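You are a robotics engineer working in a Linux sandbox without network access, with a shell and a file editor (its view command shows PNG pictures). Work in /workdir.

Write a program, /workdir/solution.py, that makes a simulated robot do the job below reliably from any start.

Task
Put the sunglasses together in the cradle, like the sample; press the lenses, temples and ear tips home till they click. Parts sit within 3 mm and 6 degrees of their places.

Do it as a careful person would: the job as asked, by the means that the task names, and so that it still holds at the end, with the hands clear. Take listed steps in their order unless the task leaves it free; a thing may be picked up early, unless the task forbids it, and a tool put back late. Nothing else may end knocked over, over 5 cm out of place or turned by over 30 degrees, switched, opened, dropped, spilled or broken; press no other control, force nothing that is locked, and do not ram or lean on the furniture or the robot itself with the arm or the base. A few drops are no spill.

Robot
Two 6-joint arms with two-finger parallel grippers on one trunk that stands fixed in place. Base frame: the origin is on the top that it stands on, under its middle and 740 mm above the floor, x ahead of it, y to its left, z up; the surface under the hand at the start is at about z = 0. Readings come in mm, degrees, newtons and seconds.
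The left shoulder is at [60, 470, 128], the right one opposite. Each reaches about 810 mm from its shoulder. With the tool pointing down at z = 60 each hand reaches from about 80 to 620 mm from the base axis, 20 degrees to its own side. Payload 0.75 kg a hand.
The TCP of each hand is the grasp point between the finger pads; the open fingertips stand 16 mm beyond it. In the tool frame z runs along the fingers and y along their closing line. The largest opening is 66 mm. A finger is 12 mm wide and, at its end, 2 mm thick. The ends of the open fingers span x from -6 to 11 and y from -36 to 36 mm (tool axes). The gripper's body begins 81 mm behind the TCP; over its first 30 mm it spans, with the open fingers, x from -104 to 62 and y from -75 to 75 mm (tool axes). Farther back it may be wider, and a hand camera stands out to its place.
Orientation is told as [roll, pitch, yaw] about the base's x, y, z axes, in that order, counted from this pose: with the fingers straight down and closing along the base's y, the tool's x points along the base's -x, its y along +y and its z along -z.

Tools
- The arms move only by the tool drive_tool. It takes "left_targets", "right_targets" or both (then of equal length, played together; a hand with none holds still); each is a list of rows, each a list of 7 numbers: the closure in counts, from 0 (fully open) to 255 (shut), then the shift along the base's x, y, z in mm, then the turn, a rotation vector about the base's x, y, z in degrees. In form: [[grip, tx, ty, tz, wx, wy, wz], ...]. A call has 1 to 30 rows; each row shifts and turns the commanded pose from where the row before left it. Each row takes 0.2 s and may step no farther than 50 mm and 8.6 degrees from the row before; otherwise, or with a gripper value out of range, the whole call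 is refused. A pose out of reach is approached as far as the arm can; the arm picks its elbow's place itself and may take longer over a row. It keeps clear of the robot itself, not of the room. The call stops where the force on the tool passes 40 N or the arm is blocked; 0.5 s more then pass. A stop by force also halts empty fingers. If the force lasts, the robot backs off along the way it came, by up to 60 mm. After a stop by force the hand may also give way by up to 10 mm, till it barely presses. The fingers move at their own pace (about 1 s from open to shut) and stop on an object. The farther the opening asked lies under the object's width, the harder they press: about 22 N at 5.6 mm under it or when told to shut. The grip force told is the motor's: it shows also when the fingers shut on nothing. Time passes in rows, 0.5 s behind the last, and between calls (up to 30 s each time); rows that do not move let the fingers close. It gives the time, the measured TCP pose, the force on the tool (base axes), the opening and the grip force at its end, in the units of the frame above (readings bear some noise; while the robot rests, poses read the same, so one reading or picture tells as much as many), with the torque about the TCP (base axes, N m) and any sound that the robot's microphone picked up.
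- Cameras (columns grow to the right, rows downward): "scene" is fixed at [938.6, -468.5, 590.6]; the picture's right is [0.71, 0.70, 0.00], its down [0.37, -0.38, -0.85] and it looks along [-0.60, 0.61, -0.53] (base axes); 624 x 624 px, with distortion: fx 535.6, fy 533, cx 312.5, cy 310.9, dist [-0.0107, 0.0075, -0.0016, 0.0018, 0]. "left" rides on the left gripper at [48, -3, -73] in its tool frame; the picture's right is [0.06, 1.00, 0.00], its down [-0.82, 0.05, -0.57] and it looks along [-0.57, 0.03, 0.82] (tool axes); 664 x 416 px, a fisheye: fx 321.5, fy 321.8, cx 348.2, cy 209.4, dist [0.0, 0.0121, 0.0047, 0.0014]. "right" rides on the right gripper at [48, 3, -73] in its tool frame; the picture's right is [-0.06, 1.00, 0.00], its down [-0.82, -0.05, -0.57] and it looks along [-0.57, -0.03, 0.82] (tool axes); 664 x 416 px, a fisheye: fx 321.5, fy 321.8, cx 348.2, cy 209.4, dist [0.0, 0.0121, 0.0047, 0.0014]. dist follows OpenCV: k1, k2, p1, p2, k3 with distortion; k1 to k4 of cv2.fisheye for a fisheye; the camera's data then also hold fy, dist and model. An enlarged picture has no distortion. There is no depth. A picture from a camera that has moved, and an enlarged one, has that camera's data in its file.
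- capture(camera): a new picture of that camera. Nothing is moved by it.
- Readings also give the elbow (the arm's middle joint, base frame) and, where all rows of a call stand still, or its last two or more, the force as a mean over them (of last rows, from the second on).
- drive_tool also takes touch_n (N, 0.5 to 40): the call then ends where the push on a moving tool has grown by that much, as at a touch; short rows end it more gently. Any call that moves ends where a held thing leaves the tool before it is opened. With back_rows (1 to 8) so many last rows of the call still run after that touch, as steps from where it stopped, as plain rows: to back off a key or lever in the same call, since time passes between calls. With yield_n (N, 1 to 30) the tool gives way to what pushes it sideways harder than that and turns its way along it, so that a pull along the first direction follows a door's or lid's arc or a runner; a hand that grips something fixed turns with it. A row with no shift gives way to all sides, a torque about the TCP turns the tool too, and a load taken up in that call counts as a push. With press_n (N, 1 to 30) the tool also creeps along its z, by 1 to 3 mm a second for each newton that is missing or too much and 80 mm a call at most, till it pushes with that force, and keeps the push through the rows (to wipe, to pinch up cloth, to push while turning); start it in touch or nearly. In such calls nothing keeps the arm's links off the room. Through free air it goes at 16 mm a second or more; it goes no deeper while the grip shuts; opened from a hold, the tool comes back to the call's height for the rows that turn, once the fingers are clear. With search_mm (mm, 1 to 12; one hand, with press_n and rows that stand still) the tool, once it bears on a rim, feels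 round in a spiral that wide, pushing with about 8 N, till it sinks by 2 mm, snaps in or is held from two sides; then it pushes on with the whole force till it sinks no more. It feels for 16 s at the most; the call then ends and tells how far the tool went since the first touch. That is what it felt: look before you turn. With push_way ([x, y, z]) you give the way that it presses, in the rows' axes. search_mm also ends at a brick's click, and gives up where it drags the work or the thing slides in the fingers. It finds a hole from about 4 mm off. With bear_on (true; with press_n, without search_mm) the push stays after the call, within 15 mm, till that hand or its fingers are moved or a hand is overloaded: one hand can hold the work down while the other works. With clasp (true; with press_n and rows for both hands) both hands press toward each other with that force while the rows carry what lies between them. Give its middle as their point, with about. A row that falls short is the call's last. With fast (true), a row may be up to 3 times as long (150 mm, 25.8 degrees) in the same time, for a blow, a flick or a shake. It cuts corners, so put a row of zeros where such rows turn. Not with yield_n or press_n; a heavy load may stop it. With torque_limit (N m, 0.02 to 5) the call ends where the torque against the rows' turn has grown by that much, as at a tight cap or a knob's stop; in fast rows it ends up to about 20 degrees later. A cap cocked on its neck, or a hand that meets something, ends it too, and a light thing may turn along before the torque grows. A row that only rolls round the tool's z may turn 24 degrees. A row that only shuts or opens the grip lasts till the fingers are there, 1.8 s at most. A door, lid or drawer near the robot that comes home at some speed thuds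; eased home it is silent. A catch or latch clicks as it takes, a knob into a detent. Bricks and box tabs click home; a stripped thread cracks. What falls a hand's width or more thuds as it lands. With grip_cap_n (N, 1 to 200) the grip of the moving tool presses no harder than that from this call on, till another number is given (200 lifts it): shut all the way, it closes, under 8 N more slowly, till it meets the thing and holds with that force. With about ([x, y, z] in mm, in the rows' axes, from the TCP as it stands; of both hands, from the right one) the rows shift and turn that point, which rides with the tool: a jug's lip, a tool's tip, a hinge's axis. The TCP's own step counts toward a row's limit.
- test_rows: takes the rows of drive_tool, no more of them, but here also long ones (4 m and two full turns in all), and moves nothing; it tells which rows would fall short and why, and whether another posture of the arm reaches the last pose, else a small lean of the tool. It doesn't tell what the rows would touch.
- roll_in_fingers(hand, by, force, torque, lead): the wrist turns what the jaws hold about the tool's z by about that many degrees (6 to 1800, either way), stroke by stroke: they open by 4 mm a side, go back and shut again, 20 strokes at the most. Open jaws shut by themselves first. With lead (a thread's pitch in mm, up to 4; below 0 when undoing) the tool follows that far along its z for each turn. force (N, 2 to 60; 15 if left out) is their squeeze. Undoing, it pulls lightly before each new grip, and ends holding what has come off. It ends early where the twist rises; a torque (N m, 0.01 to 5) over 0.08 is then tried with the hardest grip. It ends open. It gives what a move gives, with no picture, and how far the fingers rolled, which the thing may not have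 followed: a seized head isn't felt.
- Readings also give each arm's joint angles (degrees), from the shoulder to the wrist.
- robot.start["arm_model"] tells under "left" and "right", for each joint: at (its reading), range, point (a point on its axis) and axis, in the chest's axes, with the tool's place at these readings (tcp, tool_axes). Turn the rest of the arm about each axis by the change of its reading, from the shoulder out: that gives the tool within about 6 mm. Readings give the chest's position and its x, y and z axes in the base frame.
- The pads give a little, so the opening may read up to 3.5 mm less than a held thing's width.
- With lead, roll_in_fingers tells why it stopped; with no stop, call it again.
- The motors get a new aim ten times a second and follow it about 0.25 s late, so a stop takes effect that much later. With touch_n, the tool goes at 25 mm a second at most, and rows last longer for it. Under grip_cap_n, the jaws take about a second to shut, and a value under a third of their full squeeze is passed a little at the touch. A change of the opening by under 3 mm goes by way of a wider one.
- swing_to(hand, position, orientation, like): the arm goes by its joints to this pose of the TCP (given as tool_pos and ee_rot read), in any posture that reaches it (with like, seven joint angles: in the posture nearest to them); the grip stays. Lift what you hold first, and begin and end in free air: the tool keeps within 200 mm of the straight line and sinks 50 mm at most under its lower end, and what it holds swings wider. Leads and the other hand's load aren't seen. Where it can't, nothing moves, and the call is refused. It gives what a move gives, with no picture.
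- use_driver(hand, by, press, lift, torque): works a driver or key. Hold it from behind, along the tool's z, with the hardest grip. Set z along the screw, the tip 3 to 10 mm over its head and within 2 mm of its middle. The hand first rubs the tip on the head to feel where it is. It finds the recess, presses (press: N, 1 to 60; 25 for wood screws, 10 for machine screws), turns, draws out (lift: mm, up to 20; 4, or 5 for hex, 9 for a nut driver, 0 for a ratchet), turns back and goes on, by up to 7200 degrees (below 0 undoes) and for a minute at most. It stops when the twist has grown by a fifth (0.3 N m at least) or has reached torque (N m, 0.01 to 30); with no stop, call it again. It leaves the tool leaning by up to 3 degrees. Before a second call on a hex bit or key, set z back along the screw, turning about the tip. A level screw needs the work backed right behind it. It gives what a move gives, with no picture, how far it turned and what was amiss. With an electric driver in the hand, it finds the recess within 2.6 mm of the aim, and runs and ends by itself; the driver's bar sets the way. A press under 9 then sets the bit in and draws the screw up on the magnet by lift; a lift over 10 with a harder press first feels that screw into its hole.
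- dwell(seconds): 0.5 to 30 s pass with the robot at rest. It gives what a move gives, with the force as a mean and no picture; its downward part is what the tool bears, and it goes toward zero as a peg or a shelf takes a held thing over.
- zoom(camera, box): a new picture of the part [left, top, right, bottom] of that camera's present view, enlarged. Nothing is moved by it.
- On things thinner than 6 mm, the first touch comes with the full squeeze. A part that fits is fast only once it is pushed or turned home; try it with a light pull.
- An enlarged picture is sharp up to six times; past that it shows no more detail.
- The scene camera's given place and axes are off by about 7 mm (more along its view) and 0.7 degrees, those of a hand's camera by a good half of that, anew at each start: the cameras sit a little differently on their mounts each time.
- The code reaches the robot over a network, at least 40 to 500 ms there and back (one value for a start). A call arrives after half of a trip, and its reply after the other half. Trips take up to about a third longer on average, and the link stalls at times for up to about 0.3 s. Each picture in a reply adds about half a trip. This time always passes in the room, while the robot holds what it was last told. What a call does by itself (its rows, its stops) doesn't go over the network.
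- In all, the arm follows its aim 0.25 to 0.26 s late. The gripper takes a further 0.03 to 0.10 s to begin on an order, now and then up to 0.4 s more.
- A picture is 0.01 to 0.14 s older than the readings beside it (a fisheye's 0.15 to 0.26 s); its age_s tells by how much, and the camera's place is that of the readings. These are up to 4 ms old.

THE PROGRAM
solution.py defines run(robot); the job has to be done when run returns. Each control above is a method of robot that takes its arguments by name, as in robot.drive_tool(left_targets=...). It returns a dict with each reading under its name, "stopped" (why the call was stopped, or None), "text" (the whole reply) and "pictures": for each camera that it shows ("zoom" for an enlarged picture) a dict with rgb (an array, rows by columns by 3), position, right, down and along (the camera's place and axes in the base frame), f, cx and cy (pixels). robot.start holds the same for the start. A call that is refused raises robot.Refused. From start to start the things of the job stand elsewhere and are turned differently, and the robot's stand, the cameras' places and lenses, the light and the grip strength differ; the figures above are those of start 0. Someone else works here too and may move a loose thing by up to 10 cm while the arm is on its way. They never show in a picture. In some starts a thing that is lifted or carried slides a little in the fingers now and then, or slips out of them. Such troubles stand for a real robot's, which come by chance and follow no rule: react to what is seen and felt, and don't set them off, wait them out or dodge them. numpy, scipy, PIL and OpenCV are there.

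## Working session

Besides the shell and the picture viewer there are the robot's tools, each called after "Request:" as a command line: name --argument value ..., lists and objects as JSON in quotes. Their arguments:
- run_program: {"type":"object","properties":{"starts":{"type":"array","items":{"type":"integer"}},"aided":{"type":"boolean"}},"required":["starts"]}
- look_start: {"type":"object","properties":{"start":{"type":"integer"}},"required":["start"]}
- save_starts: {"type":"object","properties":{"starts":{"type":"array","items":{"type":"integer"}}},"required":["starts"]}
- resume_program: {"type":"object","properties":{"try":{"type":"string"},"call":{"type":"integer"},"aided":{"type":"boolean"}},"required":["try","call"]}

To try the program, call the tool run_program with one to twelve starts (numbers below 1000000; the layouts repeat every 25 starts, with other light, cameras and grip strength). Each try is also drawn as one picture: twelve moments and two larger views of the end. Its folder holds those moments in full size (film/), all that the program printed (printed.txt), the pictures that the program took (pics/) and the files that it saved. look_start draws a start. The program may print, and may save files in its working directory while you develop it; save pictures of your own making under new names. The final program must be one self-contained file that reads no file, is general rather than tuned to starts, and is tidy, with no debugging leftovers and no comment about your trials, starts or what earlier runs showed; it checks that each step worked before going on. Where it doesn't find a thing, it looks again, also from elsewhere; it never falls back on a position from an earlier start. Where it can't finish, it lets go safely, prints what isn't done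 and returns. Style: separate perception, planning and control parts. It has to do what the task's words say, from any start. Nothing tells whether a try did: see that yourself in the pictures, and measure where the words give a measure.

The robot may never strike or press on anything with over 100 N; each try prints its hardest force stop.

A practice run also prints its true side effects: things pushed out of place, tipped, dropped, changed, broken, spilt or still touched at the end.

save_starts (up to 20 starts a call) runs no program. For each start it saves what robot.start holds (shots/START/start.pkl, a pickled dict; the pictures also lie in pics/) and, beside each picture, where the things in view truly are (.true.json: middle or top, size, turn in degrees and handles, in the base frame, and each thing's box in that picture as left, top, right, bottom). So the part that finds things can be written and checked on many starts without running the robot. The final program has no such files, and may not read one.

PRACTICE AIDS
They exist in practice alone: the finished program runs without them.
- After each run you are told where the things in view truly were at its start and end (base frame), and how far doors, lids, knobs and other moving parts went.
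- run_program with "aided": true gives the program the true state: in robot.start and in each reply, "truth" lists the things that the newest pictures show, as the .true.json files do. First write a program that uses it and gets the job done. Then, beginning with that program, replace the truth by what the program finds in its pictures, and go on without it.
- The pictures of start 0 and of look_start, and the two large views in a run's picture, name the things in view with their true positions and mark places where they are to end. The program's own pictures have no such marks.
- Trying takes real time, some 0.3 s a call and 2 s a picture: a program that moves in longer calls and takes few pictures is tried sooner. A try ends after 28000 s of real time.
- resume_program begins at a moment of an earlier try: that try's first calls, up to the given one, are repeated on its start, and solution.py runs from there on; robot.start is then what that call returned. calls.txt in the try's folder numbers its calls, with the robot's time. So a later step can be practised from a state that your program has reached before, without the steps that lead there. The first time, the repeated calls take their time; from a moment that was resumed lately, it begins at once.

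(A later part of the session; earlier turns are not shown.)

```bash
cd /workdir; cat src/a_geometry.py src/a_shape.py src/b_robot.py
```

```text
import functools
import itertools
from dataclasses import dataclass

import cv2
import numpy as np
from scipy.spatial import ConvexHull
from scipy.spatial.transform import Rotation

# ======================================================================================
# Geometry. Lengths are in mm, angles in radians, poses are 4 x 4 matrices.
# ======================================================================================

DEG = np.pi / 180
X, Y, Z = np.eye(3)


def turn(vector):
    """Rotation matrix of a rotation vector."""
    return cv2.Rodrigues(np.asarray(vector, float))[0]


def turn_vector(matrix):
    """Rotation vector of a rotation matrix."""
    skew = np.array([matrix[2, 1] - matrix[1, 2], matrix[0, 2] - matrix[2, 0], matrix[1, 0] - matrix[0, 1]]) / 2
    sine, cosine = norm(skew), (matrix[0, 0] + matrix[1, 1] + matrix[2, 2] - 1) / 2
    if cosine < -0.9:
        return Rotation.from_matrix(matrix[:3, :3]).as_rotvec()
    return skew if sine < 1e-9 else skew * np.arctan2(sine, cosine) / sine


def pose(rotation=None, position=None):
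    result = np.eye(4)
    if rotation is not None:
        result[:3, :3] = rotation
    if position is not None:
        result[:3, 3] = position
    return result


def flat_pose(x, y, z, yaw):
    return pose(turn(Z * yaw), (x, y, z))


def inverse(frame):
    return pose(frame[:3, :3].T, -frame[:3, :3].T @ frame[:3, 3])


def carry(frame, points):
    """Points given in a frame, in that frame's parent."""
    return np.asarray(points, float) @ frame[:3, :3].T + frame[:3, 3]


def shifted(frame, shift):
    return pose(frame[:3, :3], frame[:3, 3] + shift)


def nudged(frame, twist):
    """The frame shifted and turned along its own axes."""
    return frame @ pose(turn(twist[3:]), twist[:3])


def difference(goal, frame):
    """Shift and turn, in the parent's axes, that take a frame to a goal."""
    return np.r_[goal[:3, 3] - frame[:3, 3], turn_vector(goal[:3, :3] @ frame[:3, :3].T)]


def adjoint(frame):
    """Takes a small shift and turn along a frame's own axes to its parent's."""
    result = np.zeros((6, 6))
    result[:3, :3] = result[3:, 3:] = frame[:3, :3]
    x, y, z = frame[:3, 3]
    result[:3, 3:] = np.array([[0, -z, y], [z, 0, -x], [-y, x, 0]]) @ frame[:3, :3]
    return result


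def spread(shift, degrees):
    """Standard deviations of a pose."""
    return np.r_[np.broadcast_to(shift, 3), np.broadcast_to(degrees, 3) * DEG]


def norm(vector):
    return float(np.sqrt(np.dot(vector, vector)))


def unit(vectors):
    return vectors / np.maximum(np.linalg.norm(vectors, axis=-1, keepdims=True), 1e-12)


def wrapped(angle):
    return (angle + np.pi) % (2 * np.pi) - np.pi


def yaw_of(frame):
    return np.arctan2(frame[1, 0], frame[0, 0])


def tilt_of(frame):
    return np.arccos(np.clip(frame[2, 2], -1, 1))


PLAIN, RED, GREEN, GOLD, BLACK, STEEL, STROKE, HOLLOW = range(8)


class Shape:
    """A body made of convex solids, each given as its corners and its colour."""

    def __init__(self, solids):
        self.solids = list(solids)
        self.points = np.vstack([corners for corners, _ in solids])
        self.colours = np.array([colour for _, colour in solids])
        self.centres = np.array([(corners.min(0) + corners.max(0)) / 2 for corners, _ in solids])
        self.radii = np.array([norm(np.ptp(corners, axis=0)) / 2 for corners, _ in solids])
        planes, ends, sides, owners, first = [], [], [], [], 0
        for number, (corners, _) in enumerate(solids):
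            hull = ConvexHull(corners)
            faces = np.c_[np.repeat(np.arange(hull.nsimplex), 3), hull.neighbors.ravel()]
            normals = hull.equations[faces, :3]
            sharp = (faces[:, 0] < faces[:, 1]) & (normals.prod(1).sum(1) < 0.99999)
            ends.append(first + hull.simplices[:, [1, 2, 2, 0, 0, 1]].reshape(-1, 2)[sharp])
            sides.append(normals[sharp])
            owners += [number] * sharp.sum()
            planes.append(np.unique(hull.equations.round(5), axis=0))
            first += len(corners)
        self.planes = np.array([np.resize(rows, (max(map(len, planes)), 4)) for rows in planes], np.float32)
        self.edge_ends, self.edge_sides, self.edge_owners = np.vstack(ends), np.vstack(sides), np.array(owners)

    def cloud(self):
        """Points along the edges, some 3 mm apart."""
        ends = self.points[self.edge_ends]
        points = np.vstack([np.linspace(first, last, int(norm(last - first) / 3) + 2) for first, last in ends])
        points = points[np.argsort(-points[:, 2])]
        return points[np.unique(np.round(points / 2.5), axis=0, return_index=True)[1]]

    def distances(self, points):
        """How far at least each point is from the body."""
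        return (self.planes[..., :3] @ points.T.astype(np.float32) + self.planes[..., 3:]).max(1).min(0)

    def hits(self, eye, rays):
        """The rays that meet a solid, that solid, and how far from the eye."""
        offsets = self.centres - eye
        ray, solid = np.nonzero((offsets ** 2).sum(1) - (rays @ offsets.T) ** 2 < self.radii ** 2)
        closing = 1e-9 - (self.planes[solid, :, :3] @ rays[ray, :, None].astype(np.float32))[..., 0]
        crossing = (self.planes @ np.r_[eye, 1].astype(np.float32))[solid] / closing
        enter = np.where(closing > 0, crossing, 0).max(1)
        hit = enter < np.where(closing < 0, crossing, np.inf).min(1)
        return ray[hit], solid[hit], enter[hit]


def box(x, y, z):
    return np.array([(a, b, c) for a in x for b in y for c in z], float)


def stack(*layers):
    """Corners of the solid through flat outlines, each given with its height."""
    return np.vstack([np.c_[outline, np.full(len(outline), height)] for outline, height in layers])


def disc(x, y, radius, corners=16):
    angles = np.arange(corners) * 2 * np.pi / corners
    return np.c_[x + radius * np.cos(angles), y + radius * np.sin(angles)]


def rounded(centres, radius, corners=7):
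    """Outline at a distance round a convex polygon."""
    sides = np.roll(centres, -1, 0) - centres
    last = np.arctan2(-sides[:, 0], sides[:, 1])
    first = np.roll(last, 1)
    angles = first[:, None] + ((last - first) % (2 * np.pi))[:, None] * np.linspace(0, 1, corners)
    return (np.array(centres)[:, None] + radius * np.stack([np.cos(angles), np.sin(angles)], -1)).reshape(-1, 2)


def oblong(x, y, half_x, half_y, radius=0.0):
    corners = np.array([(1, 1), (-1, 1), (-1, -1), (1, -1)]) * (half_x - radius, half_y - radius) + (x, y)
    return rounded(corners, radius, 4) if radius else corners


def ring(inner, outer, bottom, top, colour):
    pieces = [np.vstack([inner[[i - 1, i]], outer[[i - 1, i]]]) for i in range(len(inner))]
    return [(stack((piece, bottom), (piece, top)), colour) for piece in pieces]


def mirrored(solids):
    return [(corners * (-1, 1, 1), colour) for corners, colour in solids]


def paired(solids):
    return solids + mirrored(solids)


def moved(frame, solids):
    return [(carry(frame, corners), colour) for corners, colour in solids]


# ======================================================================================
# Models: the robot.
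# ======================================================================================

SIDES = ("left", "right")
OTHER_SIDE = {"left": "right", "right": "left"}
UPPER_ARM = np.array([59.55, 0.0, 300.0])
FOREARM, HAND_LENGTH = 300.0, 199.7
TOOL_DOWN = np.diag([-1.0, 1.0, -1.0])
FULL_OPENING = 66.0
FINGERTIP, FINGERTIP_HALF_WIDTH = np.array([3.5, 0.0, 16.15]), 5.0
HAND_BODY = Shape([(corners, PLAIN) for corners in (
    box((-26, 26), (-75, 75), (-112, -81)), box((-32, 32), (-38, 38), (-215, -112)),
    box((-104, -26), (-26, 26), (-138, -81)), box((26, 64), (-15, 15), (-100, -66)))])
FOREARM_BODY = Shape([(box((-FOREARM, 20), (-35, 35), (-25, 25)), PLAIN)])
MAST_BALLS = np.array([(-0.3 * max(z - 70, 0), 0, z, np.interp(z, (55, 110), (55, 26))) for z in range(15, 640, 20)])


@functools.cache
def fingers(opening):
    tip = [(-1.47, -0.14, 16.0), (8.47, -0.04, 16.3), (-1.47, 1.8, 15.8), (8.47, 1.8, 16.1)]
    root = [(-21.85, 5.6, -40), (29.4, 5.6, -40), (-12, 28.5, -40), (18.4, 28.5, -40)]
    wedge, foot = np.array(tip + root), np.vstack([root, box((-26, 26), (5, 33), (-50, -81))])
    return Shape([((corners + Y * opening / 2) * (1, way, 1), colour)
                  for corners, colour in ((wedge, BLACK), (foot, PLAIN)) for way in (1, -1)])


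class Linkage:
    """Kinematics of one arm as its readings tell them. Its six joints turn about z, y, y, x, y and x."""

    AXES = np.array([Z, Y, Y, X, Y, X])
    STRAIGHT_AHEAD = np.array([0, 0, np.pi / 2, 0, 0, 0])
    LINKS = [pose(), pose(None, UPPER_ARM), pose(None, X * FOREARM), pose(), pose(),
             pose(turn(Y * np.pi / 2), X * HAND_LENGTH)]

    def __init__(self, start, side):
        model, used = start["arm_model"][side], [0, 1, 3, 4, 5, 6]
        self.side = side
        self.shoulder = np.array(model["point"][1]) + Z * round(start["chest position"][2])
        self.signs = np.where(self.AXES[:, 1] == 1, 1, np.sign(model["axis"][0][2]))
        self.limits = np.sort(np.array(model["range"])[used] * self.signs[:, None], 1) * DEG

    def steps(self, q):
        """From each joint to the next, and from the last to the tool."""
        return [pose(turn(axis * angle)) @ link for axis, angle, link in zip(self.AXES, q - self.STRAIGHT_AHEAD, self.LINKS)]

    def frames(self, q):
        """The poses of the six joints and of the tool."""
        return np.array(list(itertools.accumulate(self.steps(q), np.matmul, initial=pose(None, self.shoulder))))

    def tool(self, q):
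        return self.frames(q)[6]

    def jacobian(self, q, point=(0, 0, 0)):
        """Shift of a point given in the tool's frame, and the tool's turn, for each joint's radian."""
        frames = self.frames(q)
        spin = np.einsum("jab,jb->ja", frames[:6, :3, :3], self.AXES)
        return np.vstack([np.cross(spin, carry(frames[6], point) - frames[:6, :3, 3]).T, spin.T])

    def solve(self, tool, near=None):
        """Joint angles for a tool pose, elbow up; None if it is too far."""
        reach = tool[:3, 3] - tool[:3, 2] * HAND_LENGTH - self.shoulder
        span, upper = norm(reach), norm(UPPER_ARM)
        if not 50 < span < upper + FOREARM:
            return None
        lean = np.arctan2(np.hypot(reach[0], reach[1]), reach[2])
        waist = np.arctan2(reach[1], reach[0])
        lift = lean - np.arccos((span ** 2 + upper ** 2 - FOREARM ** 2) / (2 * span * upper))
        lift -= np.arctan2(UPPER_ARM[0], UPPER_ARM[2])
        slope = lean + np.arccos((span ** 2 + FOREARM ** 2 - upper ** 2) / (2 * span * FOREARM))
        wrist = (turn(Z * waist) @ turn(Y * (slope - np.pi / 2))).T @ tool[:3, :3] @ self.LINKS[5][:3, :3].T
        q = np.array([waist, lift, slope - lift, np.arctan2(wrist[1, 0], -wrist[2, 0]),
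                      np.arccos(np.clip(wrist[0, 0], -1, 1)), np.arctan2(wrist[0, 1], wrist[0, 2])])
        return q if near is None else near + wrapped(q - near)

    def read(self, reply):
        """Joint angles of a reply; the tool's pose gives them more finely than their own readings."""
        rotation = Rotation.from_euler("xyz", reply[self.side + "_ee_rot"], degrees=True).as_matrix()
        tool = pose(rotation @ TOOL_DOWN, reply[self.side + "_tool_pos"])
        q = np.delete(reply[self.side + "_joint angles"], 2) * DEG * self.signs
        weights = np.r_[np.full(3, 1 / 0.06), np.full(9, 1 / (0.04 * DEG))]
        system = np.vstack([self.jacobian(q), np.eye(6)]) * weights[:, None]
        return q + np.linalg.lstsq(system, np.r_[difference(tool, self.tool(q)), np.zeros(6)] * weights)[0]
```

```bash
cd /workdir; cat src/c_things.py src/d_edges.py
```

```text
# ======================================================================================
# Models: the things of the job. In each, x runs to the glasses' right, y to the brow and z up.
# ======================================================================================

RIM_CORNERS = np.array([(49.67, 10.41), (19.74, 9.42), (28.93, -8.40), (45.10, -6.85)])
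LENS_MIDDLE, LENS_THICKNESS = np.array([35.0, 1.0, 2.1]), 4.8
SOCKET, SOCKET_DEPTH = np.array([68.43, 11.26, 12.9]), 7.3
PIN_FOOT, PIN_LENGTH = np.array([-3.0, 0.0, 84.95]), 17.2
CRADLE_HEIGHT, SAMPLE_HEIGHT = 14.0, 30.0


def patch(outline, height, colour):
    return stack((outline, height - 0.02), (outline, height)), colour


def cradle_solids():
    def peg(x, y):
        return stack((disc(x, y, 2.95), 0), (disc(x, y, 2.95), 3.9), (disc(x, y, 1.23), 6.9)), BLACK

    printed = rounded(np.array([(49.7, 10.56), (19.73, 9.58), (28.96, -8.5), (45.13, -6.97)]), 11.73)
    halves = paired([peg(33.99, 27.69), peg(36.99, -25.39), peg(78.77, 11.3), patch(printed, 0.3, STROKE)])
    return halves + [peg(0, -7.19), (box((-95, 95), (-42, 42), (-CRADLE_HEIGHT, -0.3)), PLAIN)]


def frame_solids():
    outer, wall, ledge = (rounded(RIM_CORNERS, radius) for radius in (13.76, 10.7, 8.16))
    block = oblong(*SOCKET[:2], 6.38, 8.36, 1.8)
    nose_pad = carry(flat_pose(9.8, 0.74, 0, 0.47), box((-0.8, 0.8), (-5, 5), (4, 10.3)))
    half = ring(wall, outer, 0.2, 5, RED) + ring(ledge, wall, 0.2, LENS_MIDDLE[2], RED)
    half += [(stack((block, 0.2), (block, SOCKET[2] - 0.02)), RED), (nose_pad, RED),
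             patch(oblong(*SOCKET[:2], 2.46, 4.48), SOCKET[2], HOLLOW)]
    return paired(half) + [(box((-7.5, 7.5), (7, 13.5), (0.5, 5)), RED)]


def lens_solids():
    edge = rounded(RIM_CORNERS - LENS_MIDDLE[:2], 9.85)
    return [patch(edge, LENS_THICKNESS, GREEN), patch(edge, 0.02, GREEN),
            (stack((edge, 0.02), (edge, LENS_THICKNESS - 0.02)), PLAIN)]


def temple_solids():
    knee, x = (oblong(0, 0, 2.49, 5.77), 41.4), PIN_FOOT[0]
    return [(box((-2, 2), (-4, 4), (0, SOCKET_DEPTH)), RED),
            (stack((oblong(0, 0, 2.87, 6.8), SOCKET_DEPTH), knee), RED),
            (stack(knee, (oblong(x, 0, 2.36, 3.2), PIN_FOOT[2])), RED),
            (box((3.56, 3.58), (-4.06, 4.06), (11.16, 31.15)), GOLD),
            (stack((disc(0, 0, 1.85), 0), (disc(0, 0, 1.85), 15.1), (disc(0, 0, 0.92), PIN_LENGTH)) + PIN_FOOT, STEEL)]


def ear_tip_solids():
    path = np.array([(0, 0), (0, 26.8), (-0.32, 33.7), (-7.05, 46.2), (-17.03, 55.25)])
    runs = unit(np.diff(path, axis=0))
    headings = np.arctan2(*(np.vstack([runs[0], runs]) + np.vstack([runs, runs[-1]])).T)
    rings = [carry(pose(turn(-X * heading), (0, *spot)), stack((disc(0, 0, radius), 0)))
             for spot, heading, radius in zip(path, headings, (5.01, 5.01, 4.81, 4.46, 4.01))]
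    return [(np.vstack(pair), BLACK) for pair in zip(rings, rings[1:])]


def tray_solids():
    return ring(oblong(0, 0, 96, 101), oblong(0, 0, 100, 105), 0, 13, PLAIN) + [(box((-96, 96), (-101, 101), (0, 3.5)), PLAIN)]


@dataclass
class Grip:
    """A way to hold a part: the tool's pose in the part, the part's width there, and how much it is disliked."""
    tool: np.ndarray
    width: float
    cost: float


def pinches(spot, headings, leans, width, cost=0.0):
    """Grips with the fingertips' lowest corner at a spot; the tool leans about its closing line."""
    grips = []
    for heading, lean in itertools.product(headings, np.unique(np.r_[leans, np.negative(leans)])):
        rotation = turn(Z * heading * DEG) @ turn(Y * lean * DEG) @ TOOL_DOWN
        position = spot + Z * FINGERTIP_HALF_WIDTH * abs(np.sin(lean * DEG)) - rotation @ FINGERTIP
        grips.append(Grip(pose(rotation, position), width, cost + (lean / max(leans)) ** 2))
    return grips


@dataclass
class Part:
    """A part goes down onto its base; it meets it with its nose, depth above its seat."""
    shape: Shape
    base: str
    seat: np.ndarray
    nose: np.ndarray
    depth: float
    grips: list


def list_parts():
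    blocks = [grip for way in (-1, 1) for grip in pinches((69.5 * way, SOCKET[1], 4), (0, 180), (0, 15, 30, 45), 16.7)]
    parts = {"frame": Part(Shape(frame_solids()), "cradle", pose(), np.zeros(3), 6.9, blocks)}
    for kind in ("lens", "temple", "ear tip"):
        for side, way in zip(SIDES, (-1, 1)):
            if kind == "lens":
                solids, base, seat, depth = lens_solids(), "frame", LENS_MIDDLE, 2.9
                grips = pinches((1.0 * way, 0.1, 2.0), 3.6 * way + np.array([0, 180]), (0, 8, 16, 24), 37.2)
            elif kind == "temple":
                solids, base, seat, depth = temple_solids(), "frame", SOCKET - Z * SOCKET_DEPTH, SOCKET_DEPTH
                leans = (0, 15, 30, 45, 60)
                grips = pinches(Z * 18, (90, 270), leans, 5.5) + pinches(Z * 18, (0, 180), leans, 13, 1.0)
            else:
                solids, base, seat, depth = ear_tip_solids(), side + " temple", PIN_FOOT, PIN_LENGTH
                grips = pinches(Z * 10, range(0, 360, 15), (0, 15, 30, 45, 60, 75), 10)
            shape = Shape(solids if way > 0 else mirrored(solids))
            parts[f"{side} {kind}"] = Part(shape, base, pose(None, seat * (way, 1, 1)), np.zeros(3), depth, grips)
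    return parts


def sample_solids():
    places, solids = {"cradle": pose()}, [(box((-90, 90), (-45, 45), (-SAMPLE_HEIGHT, -0.3)), PLAIN)]
    for name, part in PARTS.items():
        places[name] = places[part.base] @ part.seat
        solids += moved(places[name], part.shape.solids)
    return solids


PARTS = list_parts()
SHAPES = {name: part.shape for name, part in PARTS.items()} | {
    "cradle": Shape(cradle_solids()),
    "sample": Shape(sample_solids()),
    "lens tray": Shape(tray_solids() + paired([(box((30, 38), (13, 73), (3.5, 16)), PLAIN),
                                               (stack((disc(44, -44, 12), 3.5), (disc(44, -44, 12), 15.5)), PLAIN)])),
    "temple tray": Shape(tray_solids() + [(box((-70, 70), (30, 60), (3.5, 18)), PLAIN)]
                         + paired([(stack((disc(40, -40.6, 8), 3.5), (disc(40, -40.6, 8), 11.7)), PLAIN),
                                   (stack((disc(40, -40.6, 1.8), 11.7), (disc(40, -40.6, 1.8), 28)), PLAIN)]))}
TRAY_PLACES = {
    "lens tray": {"left lens": (44, -44.3, 16), "right lens": (-44, -44.3, 16)},
    "temple tray": {"left temple": (-40, 44.6, 11), "right temple": (40, 44.6, 11),
                    "left ear tip": (-40, -40.6, 12), "right ear tip": (40, -40.6, 12)}}


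# ======================================================================================
# Perception: fitting a shape's outline to a picture.
# ======================================================================================

class Picture:
    """A camera picture with its lens model."""

    def __init__(self, data):
        self.rgb = np.ascontiguousarray(data["rgb"], np.float32)
        self.focal = np.array([data["f"], data.get("fy", data["f"])], float)
        self.centre = np.array([data["cx"], data["cy"]], float)
        self.model = data.get("model", "pinhole")
        self.dist = np.array(data.get("dist", np.zeros(5)), float)
        self.told_pose = pose(Rotation.from_matrix(np.c_[data["right"], data["down"], data["along"]]).as_matrix(),
                              data["position"])
        self.size = np.array(self.rgb.shape[1::-1])

    def project(self, points):
        """Pixels of points in the camera's frame."""
        flat = points[..., :2] / np.maximum(points[..., 2:], 1e-3)
        square = (flat ** 2).sum(-1, keepdims=True)
        k = self.dist
        if self.model == "fisheye":
            radius = np.sqrt(square) + 1e-9
            angle = np.arctan(radius)
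            flat = flat * angle / radius * np.polyval([k[3], k[2], k[1], k[0], 1], angle ** 2)
        elif self.model == "radial":
            skew = np.array([k[3], k[2]])
            flat = flat * (np.polyval([k[4], k[1], k[0], 1], square) + 2 * (flat @ skew)[..., None]) + square * skew
        return flat * self.focal + self.centre

    def holds(self, pixels, margin=0):
        return ((pixels >= margin) & (pixels <= self.size - 1 - margin)).all(-1)

    def colours(self, pixels):
        return cv2.remap(self.rgb, pixels.astype(np.float32), None, cv2.INTER_LINEAR, borderMode=cv2.BORDER_REPLICATE)


def strength_of(colour, rgb):
    """A level that is higher on a colour than round it, in any light."""
    red, green, blue = np.moveaxis(np.log(rgb + 12), -1, 0)
    redness = red + 0.6 * blue - 1.6 * green
    return np.select([colour == RED, colour == GOLD, colour == GREEN], [redness, -redness, -redness - 0.3 * red],
                     -np.maximum(red, np.maximum(green, blue)))


class Outline:
    """Points on the outline of one of the (shape, pose in the camera) pairs, where a picture should show it."""

    def __init__(self, picture, placed, spacing=5.0):
        shape, where = placed[0]
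        ends = carry(where, shape.points)[shape.edge_ends]
        sides = shape.edge_sides @ where[:3, :3].T
        facing = -np.einsum("esc,ec->es", sides, unit(ends.mean(1)))
        # At a grazing angle a glossy face mirrors the room and loses its colour.
        glossy = shape.colours[shape.edge_owners] == RED
        contour = (facing.max(1) > 0.42 * glossy) & (facing.min(1) <= 0.15 * glossy)
        contour &= shape.colours[shape.edge_owners] != PLAIN
        lengths = np.linalg.norm(unit(ends[:, 1]) - unit(ends[:, 0]), axis=1) * picture.focal[0] * contour
        marks = np.arange(spacing / 2, lengths.sum() - 1e-6, spacing)
        edge = np.searchsorted(np.cumsum(lengths), marks)
        share = ((np.cumsum(lengths)[edge] - marks) / lengths[edge])[:, None]
        points = ends[edge, 0] * (1 - share) + ends[edge, 1] * share
        inside = (points[:, 2] > 10) & picture.holds(picture.project(points), 6)
        edge, share, points = edge[inside], share[inside], points[inside]

        along = unit(ends[edge, 1] - ends[edge, 0])
        outward = unit(np.cross(along, points))
        flip = np.sign((outward * sides[edge].sum(1)).sum(1))[:, None]
        owner, depth = shape.edge_owners[edge], np.linalg.norm(points, axis=1)
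        rays = unit(unit(points) + np.array([-2, 0.5, 4])[:, None, None] * outward * flip / picture.focal[0])
        nearest, colour = self._first_hits(placed, rays.reshape(-1, 3), np.tile(owner, 3))
        nearest, alike = nearest.reshape(3, -1), colour.reshape(3, -1) == shape.colours[owner]
        free = nearest > depth * (1 - 15 / picture.focal[0]) - 0.5
        keep = (free[0] | alike[0]) & free[1:].all(0) & ~alike[1:].any(0)
        self.points = carry(inverse(where), points[keep])
        self.tangents = (along * flip)[keep] @ where[:3, :3]
        self.colours = shape.colours[owner[keep]]
        self.ends, self.share = shape.edge_ends[edge[keep]], share[keep]  # DEV

    @staticmethod
    def _first_hits(placed, rays, owners):
        nearest, colours = np.full(len(rays), np.inf), np.full(len(rays), PLAIN)
        for number, (shape, where) in enumerate(placed):
            ray, solid, depth = shape.hits(inverse(where)[:3, 3], rays @ where[:3, :3])
            depth = np.where((solid == owners[ray]) & (number == 0), np.nan, depth)
            np.fmin.at(nearest, ray, depth)
            first = depth == nearest[ray]
            colours[ray[first]] = shape.colours[solid[first]]
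        return nearest, colours

    def seen(self, picture, where):
        """The points' pixels, their outward normals, and how far each of the six motions moves them along these."""
        points = carry(where, self.points)
        pixels = picture.project(points)
        slopes = (picture.project(points + 0.01 * where[:3, :3].T[:, None]) - pixels) / 0.01
        normals = unit(np.einsum("anp,na->np", slopes, self.tangents)[:, ::-1] * (1, -1))
        shifts = np.einsum("anp,np->na", slopes, normals)
        return pixels, normals, np.c_[shifts, np.cross(self.points, shifts)]


def find_edges(picture, spots, normals, colours, reach):
    """How far along each normal the picture shows an edge of that colour, and whether it shows one."""
    span = int(np.ceil(reach.max())) + 6
    steps = np.arange(-span, span + 1)
    track = spots[:, None] + steps[None, :, None] * normals[:, None]
    aside = (normals[:, ::-1] * [1, -1])[:, None]
    rgb = sum(picture.colours(track + aside * step) for step in (-1.3, 0, 1.3)) / 3
    kind = colours[:, None]
    level = strength_of(kind, rgb)
    step_height = cv2.filter2D(level, -1, np.array([[0.2, 0.4, 0.4, 0, -0.4, -0.4, -0.2]]))
    stroke_depth = np.minimum(level - np.roll(level, 4, 1), level - np.roll(level, -4, 1))
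    strength = np.where(kind == STROKE, 1.5 * stroke_depth, np.where(kind == STEEL, np.abs(step_height), step_height))
    peak = (strength >= np.roll(strength, 1, 1)) & (strength >= np.roll(strength, -1, 1))
    near = steps / (reach[:, None] + 1)
    score = np.tanh(strength / 0.45) * (1 - 0.5 * near ** 2) * (np.abs(near) <= 1) * peak
    best, rows = score.argmax(1).clip(5, 2 * span - 5), np.arange(len(spots))
    found = (score[rows, best] > 0) & (strength[rows, best] > 0.16)

    window = rgb[rows[:, None], best[:, None] + np.arange(-5, 6)]
    contrast = window[:, 1:3].mean(1) - window[:, 8:10].mean(1)
    slope = np.maximum(np.einsum("nsc,nc->ns", window[:, 1:-2] - window[:, 2:-1], contrast), 0)
    slope = np.maximum(slope - 0.25 * slope.max(1, keepdims=True), 0)
    fine = slope @ np.arange(-3.5, 4) / (slope.sum(1) + 1e-9)
    grey = window.mean(2)
    dip = np.maximum(np.minimum(grey[:, :1], grey[:, -1:]) - grey, 0) ** 2
    fine = np.where(colours == STROKE, dip @ np.arange(-5, 6) / (dip.sum(1) + 1e-9), fine)
    return steps[best] + fine, found


def likely_shifts(picture, spots, normals, colours, reach, count=3):
    """The shifts of a whole outline, up to reach pixels, that best lay it on edges of its colours."""
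    scale = max(1.0, reach / 40)
    span = int(reach / scale) + 1
    score = np.zeros((2 * span + 1,) * 2, np.float32)
    for colour in set(colours) - {STEEL}:
        rgb = cv2.erode(picture.rgb, np.ones((int(scale) | 1,) * 2)) if colour == STROKE else picture.rgb
        small = cv2.resize(rgb, None, fx=1 / scale, fy=1 / scale, interpolation=cv2.INTER_AREA)
        level = cv2.GaussianBlur(strength_of(np.array(colour), small), (0, 0), 0.9)
        level = np.pad(level, span + 1, mode="edge")
        down, right = np.gradient(level)
        bends = np.gradient(down)[0], *np.gradient(right)
        for (x, y), (nx, ny) in zip(((spots[colours == colour] + 0.5) / scale).astype(int) + 1, normals[colours == colour]):
            window = np.s_[y:y + 2 * span + 1, x:x + 2 * span + 1]
            if colour == STROKE:
                fall = -4 * (ny * ny * bends[0][window] + 2 * nx * ny * bends[1][window] + nx * nx * bends[2][window])
            else:
                fall = -nx * right[window] - ny * down[window] - np.abs(ny * right[window] - nx * down[window])
            score += np.clip(fall / 0.12, 0, 1)
    steps = np.stack(np.meshgrid(*[np.arange(-span, span + 1)] * 2), -1)
    score *= 1 - 0.2 * (steps ** 2).sum(-1) / span ** 2
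    peaks = (score == cv2.dilate(score, np.ones((7, 7)))) & (score >= 0.6 * score.max())
    return steps[peaks][np.argsort(-score[peaks])[:count]] * scale


class Fit:
    """A shape's pose in the camera as a picture shows it, found from a guess and that guess's covariance."""

    EDGE_NOISE = 1.5

    def __init__(self, picture, placed, covariance):
        self.picture, self.covariance = picture, covariance
        (self.shape, self.guess), self.others = placed[0], placed[1:]
        self.twist, self.information, self.support = np.zeros(6), np.zeros((6, 6)), 0.0
        self.outline = outline = Outline(picture, placed)
        self.in_view = len(outline.points) >= 12
        if not self.in_view:
            return
        pixels, normals, slopes = outline.seen(picture, self.guess)
        centre = outline.points.mean(0)
        spot = picture.project(carry(self.guess, centre))
        drift = np.array([picture.project(carry(nudged(self.guess, step), centre)) - spot for step in 1e-4 * np.eye(6)]).T / 1e-4
        scatter = drift @ covariance @ drift.T
        reach = min(3 * np.sqrt(np.linalg.eigvalsh(scatter)[-1]), 280)
        gain = covariance @ drift.T @ np.linalg.inv(scatter + np.eye(2) * (2 + reach / 60) ** 2)
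        for shift in likely_shifts(picture, pixels, normals, outline.colours, reach + 4):
            twist, information, support = self._settle(outline, gain @ shift, covariance - gain @ drift @ covariance)
            if support >= self.support:
                self.twist, self.information, self.support = twist, information, support
            if support > 0.8:
                break

    def polish(self, others):
        """Fit again, with the outline of the pose found among the other things' new poses."""
        self.outline = Outline(self.picture, [(self.shape, nudged(self.guess, self.twist))] + others)
        self.in_view = len(self.outline.points) >= 12
        if self.in_view:
            doubt = np.linalg.inv(np.linalg.inv(self.covariance) + self.information / 50)
            self.twist, self.information, self.support = self._settle(self.outline, self.twist, doubt)

    def _settle(self, outline, twist, doubt):
        prior = np.linalg.inv(self.covariance)
        pixels, normals, slopes = outline.seen(self.picture, nudged(self.guess, twist))
        reach = np.minimum(2.5 * np.sqrt(((slopes @ doubt) * slopes).sum(1)), 50) + 4
        while True:
            offsets, found = find_edges(self.picture, pixels, normals, outline.colours, reach)
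            edges = pixels + normals * offsets[:, None]
            for strictness in (1.2, 2, 2.5):
                misses = ((edges - pixels) * normals).sum(1)
                weights = found / (1 + (strictness * misses / reach) ** 2) ** 2 / (self.EDGE_NOISE * reach / 3) ** 2
                information = slopes.T @ (slopes * weights[:, None])
                twist = twist + np.linalg.solve(information + prior, slopes.T @ (weights * misses) - prior @ twist)
                pixels, normals, slopes = outline.seen(self.picture, nudged(self.guess, twist))
            if reach.max() <= 3:
                slack = 0.8 + 0.15 * np.linalg.norm(slopes[:, :3], axis=1)
                agree = found & (np.abs(((edges - pixels) * normals).sum(1)) < slack)
                return twist, information, agree.sum() / max(self.picture.holds(pixels, 3).sum(), 0.6 * len(agree))
            reach = np.maximum(reach * 0.65, 3)
```

```bash
cd /workdir; cat src/e_belief.py src/f_world.py src/h_plan.py
```

```text
# ======================================================================================
# Perception: a Kalman filter over the things' poses and the errors of the robot's readings.
# ======================================================================================

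class Estimate:
    """A pose, and how each of the unknowns moves it along its own axes."""

    def __init__(self, frame, slopes):
        self.pose, self.slopes = frame, slopes

    def __matmul__(self, other):
        if isinstance(other, Estimate):
            return Estimate(self.pose @ other.pose, adjoint(inverse(other.pose)) @ self.slopes + other.slopes)
        return Estimate(self.pose @ other, adjoint(inverse(other)) @ self.slopes)

    def inverse(self):
        return Estimate(inverse(self.pose), -adjoint(self.pose) @ self.slopes)


class Belief:
    """Named poses with one covariance for them all."""

    def __init__(self):
        self.poses, self.slots, self.covariance = {}, {}, np.zeros((0, 0))

    def __getitem__(self, name):
        return Estimate(self.poses[name], np.eye(6, len(self.covariance), self.slots[name].start))

    def assume(self, name, frame, deviations):
        """Set a pose afresh, forgetting what was known of it."""
        if name not in self.slots:
            self.slots[name] = slice(len(self.covariance), len(self.covariance) + 6)
            self.covariance = np.pad(self.covariance, (0, 6))
        self.poses[name] = frame
        self.covariance[self.slots[name]] = self.covariance[:, self.slots[name]] = 0
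        self.loosen(name, deviations)

    def derive(self, name, estimate):
        """Set a pose to one that follows from the others."""
        self.poses[name] = estimate.pose
        self.covariance[self.slots[name]] = estimate.slopes @ self.covariance
        self.covariance[:, self.slots[name]] = self.covariance @ estimate.slopes.T

    def loosen(self, name, deviations, about=np.eye(4)):
        """Add doubt to a pose, along the axes of a frame given in it."""
        root = adjoint(about) * deviations
        self.covariance[self.slots[name], self.slots[name]] += root @ root.T

    def doubt(self, estimate):
        return estimate.slopes @ self.covariance @ estimate.slopes.T

    def learn(self, estimate, fit):
        """Take in a fit that began at this estimate."""
        cross = self.covariance @ estimate.slopes.T
        change = cross @ np.linalg.solve(fit.covariance, fit.twist)
        self.covariance -= cross @ fit.information @ np.linalg.solve(np.eye(6) + fit.covariance @ fit.information, cross.T)
        self.covariance = (self.covariance + self.covariance.T) / 2
        self.poses = {name: nudged(frame, change[self.slots[name]]) for name, frame in self.poses.items()}

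    def copy(self):
        other = Belief()
        other.poses, other.slots, other.covariance = dict(self.poses), dict(self.slots), self.covariance.copy()
        return other


class World:
    """Where the hands, the cameras and the things truly are. Each thing is placed in its parent:
    another thing, a hand, or the table (None)."""

    JOINT_DOUBTS = [spread((6, 4, 1), (0.3, 0.3, 1)), spread(0.1, (0.1, 0.3, 0)), spread(0.1, (0.1, 0.6, 0.1)),
                    spread(0.1, (3, 0.1, 0.1)), spread(0.1, (0, 2, 0.1)), spread(0.1, (2.5, 0, 0.1))]

    def __init__(self, start):
        self.linkages = {side: Linkage(start, side) for side in SIDES}
        self.belief, self.parents, self.joints, self.openings = Belief(), {}, {}, {}
        self.note(start)
        for side in SIDES:
            for joint, deviations in enumerate(self.JOINT_DOUBTS):
                self.belief.assume((side, joint), pose(), deviations)
            mount = inverse(self.linkages[side].tool(self.joints[side])) @ Picture(start["pictures"][side]).told_pose
            self.belief.assume((side, "camera"), mount, spread(3.5, 0.35))
        self.belief.assume(("scene", "camera"), Picture(start["pictures"]["scene"]).told_pose, spread((7, 7, 20), 0.7))
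        self.belief.assume("shake", pose(), spread(0, 0))

    def note(self, reply):
        for side in SIDES:
            self.joints[side] = self.linkages[side].read(reply)
            self.openings[side] = round(reply[side + "_gripper_width"], 1)

    def tool(self, side, q=None):
        """The true pose of a tool at these joint readings."""
        linkage = self.linkages[side]
        frame = pose(None, linkage.shoulder)
        for joint, step in enumerate(linkage.steps(self.joints[side] if q is None else q)):
            frame = frame @ self.belief.poses[side, joint] @ step
        return frame

    def solve(self, side, tool, near=None):
        """The joint readings at which a tool truly has this pose; None if it is too far."""
        linkage = self.linkages[side]
        offsets = np.array([turn_vector(self.belief.poses[side, joint]) @ axis for joint, axis in enumerate(linkage.AXES)])
        q = linkage.solve(tool, near)
        for _ in range(3):
            if q is None:
                return None
            q = linkage.solve(tool @ inverse(self.tool(side, q - offsets)) @ linkage.tool(q), q)
        return None if q is None else q - offsets

    def estimate(self, name):
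        """The pose of a thing or a hand in the base frame."""
        if name in self.parents:
            return self.estimate(self.parents[name]) @ self.belief[name]
        result = Estimate(pose(), np.zeros((6, len(self.belief.covariance))))
        if name is not None:
            result = result @ pose(None, self.linkages[name].shoulder)
            for joint, step in enumerate(self.linkages[name].steps(self.joints[name])):
                result = result @ self.belief[name, joint] @ step
        return result

    def pose(self, name):
        if name in self.parents:
            return self.pose(self.parents[name]) @ self.belief.poses[name]
        return pose() if name is None else self.tool(name)

    def seat(self, name):
        return self.pose(PARTS[name].base) @ PARTS[name].seat

    def camera(self, name):
        return self.estimate(name if name in SIDES else None) @ self.belief[name, "camera"] @ self.belief["shake"]

    def put(self, name, parent, frame, deviations):
        self.parents[name] = parent
        self.belief.assume(name, frame, deviations)

    def attach(self, name, parent):
        """From now on a thing moves with this parent."""
        self.belief.derive(name, self.estimate(parent).inverse() @ self.estimate(name))
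        self.parents[name] = parent

    def load(self, side):
        return next((name for name, parent in self.parents.items() if parent == side), None)

    def bodies(self):
        """All that may stand in a camera's view, as shapes with their poses."""
        result = {name: (SHAPES[name], self.pose(name)) for name in self.parents}
        for side in SIDES:
            tool, frames = self.tool(side), self.linkages[side].frames(self.joints[side])
            result[side] = fingers(self.openings[side]), tool
            result[side, "hand"] = HAND_BODY, tool
            result[side, "forearm"] = FOREARM_BODY, frames[3]
        return result


# ======================================================================================
# Planning: free room, routes and grips.
# ======================================================================================

ROUTE_MARGIN = 16.0
REAR_LIMIT = -150.0


class Room:
    """The free room of one arm, among the things as they stand now."""

    def __init__(self, world, side, without=(), other_arm=True):
        self.world, self.side, self.linkage = world, side, world.linkages[side]
        self.load = world.load(side)
        names = [name for name in world.parents if name != self.load and name not in without]
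        balls = [MAST_BALLS] + [np.pad(carry(world.pose(name), SHAPES[name].cloud), ((0, 0), (0, 1))) for name in names]
        if other_arm:
            balls.append(arm_balls(world, OTHER_SIDE[side], world.joints[OTHER_SIDE[side]]))
        self.balls = np.vstack(balls)

    def allows(self, q):
        """Whether the joints keep off their limits and the arm off its singular postures."""
        if q is None:
            return False
        low, high = self.linkage.limits.T
        inside = (q > low + 5 * DEG).all() and (q < high - 5 * DEG).all()
        return inside and q[2] > 35 * DEG and abs(q[3]) < 125 * DEG and q[4] > 20 * DEG

    def gaps(self, q, opening):
        """How far the fingers, and the rest of the arm, keep from everything."""
        tool, joints = self.world.tool(self.side, q), self.linkage.frames(q)[:, :3, 3]
        own = np.c_[np.vstack([joints[0] - np.outer((100, 55), Z), np.linspace(joints[1], joints[2], 7)[:5]]),
                    (85, 62, 55, 45, 30, 30, 30)]
        balls = np.vstack([own, self.balls])
        local = carry(inverse(tool), balls[:, :3])
        square = (local ** 2).sum(1)
        gaps = []
        for shape, near in ((fingers(round(opening)), square < 140 ** 2), (HAND_BODY, (square < 260 ** 2) & (local[:, 2] < -25))):
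            near |= balls[:, 3] > 0
            corners = carry(tool, shape.points).min(0)
            gaps.append(min((shape.distances(local[near]) - balls[near, 3]).min(), corners[2], corners[0] - REAR_LIMIT))
        high = self.balls[self.balls[:, 2] > 45]
        forearm, offsets = unit(joints[3] - joints[2]), high[:, :3] - joints[2]
        offsets -= np.outer((offsets @ forearm).clip(0, FOREARM), forearm)
        return gaps[0], min(gaps[1], (np.linalg.norm(offsets, axis=1) - high[:, 3]).min() - 42, joints[2, 0] - REAR_LIMIT)

    def gap(self, q):
        """The least gap of the arm and its load."""
        gap = min(self.gaps(q, self.world.openings[self.side]))
        if self.load:
            frame = self.world.tool(self.side, q) @ self.world.belief.poses[self.load]
            corners, local = SHAPES[self.load].points, carry(inverse(frame), self.balls[:, :3])
            outside = np.linalg.norm(local - local.clip(corners.min(0), corners.max(0)), axis=1)
            gap = min(gap, (outside - self.balls[:, 3]).min(), carry(frame, corners)[:, 2].min() - 10)
        return gap

    def route(self, start, goal):
        """Joint angles to pass through on a free way, or None."""
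        margins = [min(self.gap(q) - 2, ROUTE_MARGIN) for q in (start, goal)]

        def free(first, last):
            shares = np.linspace(0, 1, int(sweep(first, last) / 18) + 2)
            for share in shares[np.argsort(np.arange(len(shares)) * 0.618 % 1)]:
                q = first + share * (last - first)
                margin = min(ROUTE_MARGIN + 8, margins[0] + sweep(start, q) / 12, margins[1] + sweep(q, goal) / 12)
                if self.gap(q) < margin:
                    return False
            return True

        for rise in (0, 3, 6, 10, 15, 21, 28, 36):
            up = np.array([0, -rise * DEG, 0, 0, 0, 0])
            for way in ([start, (start + goal) / 2 + up, goal], [start, start + up, goal + up, goal]):
                if all(free(*leg) for leg in itertools.pairwise(way)):
                    return way
        return self._explore(start, goal, free)

    def _explore(self, start, goal, free):
        """Grow a tree of free legs from each end till they meet."""
        chance, trees = np.random.default_rng(0), ([[start]], [[goal]])
        for _ in range(400):
            q = start + (goal - start) * chance.uniform(0, 1, 6) + chance.normal((0, -12, 0, 0, 0, 0), 18) * DEG
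            if self.allows(q) and self.gap(q) > ROUTE_MARGIN:
                nearest = [min(tree, key=lambda way: sweep(way[-1], q)) for tree in trees]
                joined = [free(way[-1], q) for way in nearest]
                if all(joined):
                    return nearest[0] + [q] + nearest[1][::-1]
                for tree, way in itertools.compress(zip(trees, nearest), joined):
                    tree.append(way + [q])
        return None


def sweep(first, last):
    """About how far the hand's corners travel between two postures."""
    return norm((last - first) * (550, 550, 420, 170, 230, 110))


def arm_balls(world, side, q):
    """Balls that enclose an arm."""
    joints = world.linkages[side].frames(q)[:, :3, 3]
    links = np.vstack([np.linspace(joints[1], joints[2], 8), np.linspace(joints[2], joints[3], 8)])
    hand = np.array([(0, 0, -160, 50), (-65, 0, -110, 55), (45, 0, -85, 30)]
                    + [(0, way * y, z, radius) for way in (-1, 1) for y, z, radius in ((40, -95, 50), (42, -45, 38), (30, -5, 30))])
    return np.vstack([np.c_[links, np.full(16, 48)], np.c_[carry(world.tool(side, q), hand[:, :3]), hand[:, 3]]])


@dataclass
class Transfer:
    """How one arm takes a part from where it is to a goal."""
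    side: str
    grip: Grip
    retreat: float
    cost: float


def strain(q, tool):
    """How badly a posture suits fine work: stretched, near the straight wrist, or leaning across the arm."""
    across = tool[:3, 2] @ (-np.sin(q[0]), np.cos(q[0]), 0)
    return (28 * DEG / (q[2] - 11 * DEG)) ** 3 + (22 * DEG / q[4]) ** 3 + 2 * across ** 2 + 0.2 * (q[5] / np.pi) ** 4


def plan_transfers(world, name, goal, sides=SIDES):
    """The transfers that reach and keep clear, the best first."""
    part, origin, options = PARTS[name], world.pose(name), []
    rooms = {side: Room(world, side, [name], other_arm=False) for side in sides}
    for side, grip in itertools.product(sides, part.grips):
        tools = [origin @ grip.tool, goal @ grip.tool]
        postures = [world.linkages[side].solve(tool) for tool in tools]
        if all(map(rooms[side].allows, postures)):
            retreat = FINGERTIP[2] + 30 - max(carry(inverse(grip.tool), part.shape.points)[:, 2].min(), -70)
            cost = grip.cost + 0.3 * strain(postures[0], tools[0]) + strain(postures[1], tools[1])
            options.append(Transfer(side, grip, retreat, cost))
    for option in sorted(options, key=lambda option: option.cost):
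        room, grip = rooms[option.side], option.grip
        if HAND_BODY.distances(carry(inverse(grip.tool), part.shape.cloud)).min() < 8:
            continue
        stations = []
        for place, slack in ((origin, 6), (goal, 2)):
            tool = place @ grip.tool
            stations += [(tool, slack), (shifted(tool, Z * (part.depth + 20)), 0)]
            stations += [(shifted(tool, -share * option.retreat * tool[:3, 2]), 14) for share in (0.5, 1)]
        near = None
        for tool, slack in stations:
            near = world.solve(option.side, tool, None if slack in (2, 6) else near)
            if not room.allows(near) or (np.array(room.gaps(near, grip.width + slack)) < (-0.3, 10)).any():
                break
        else:
            yield option
```

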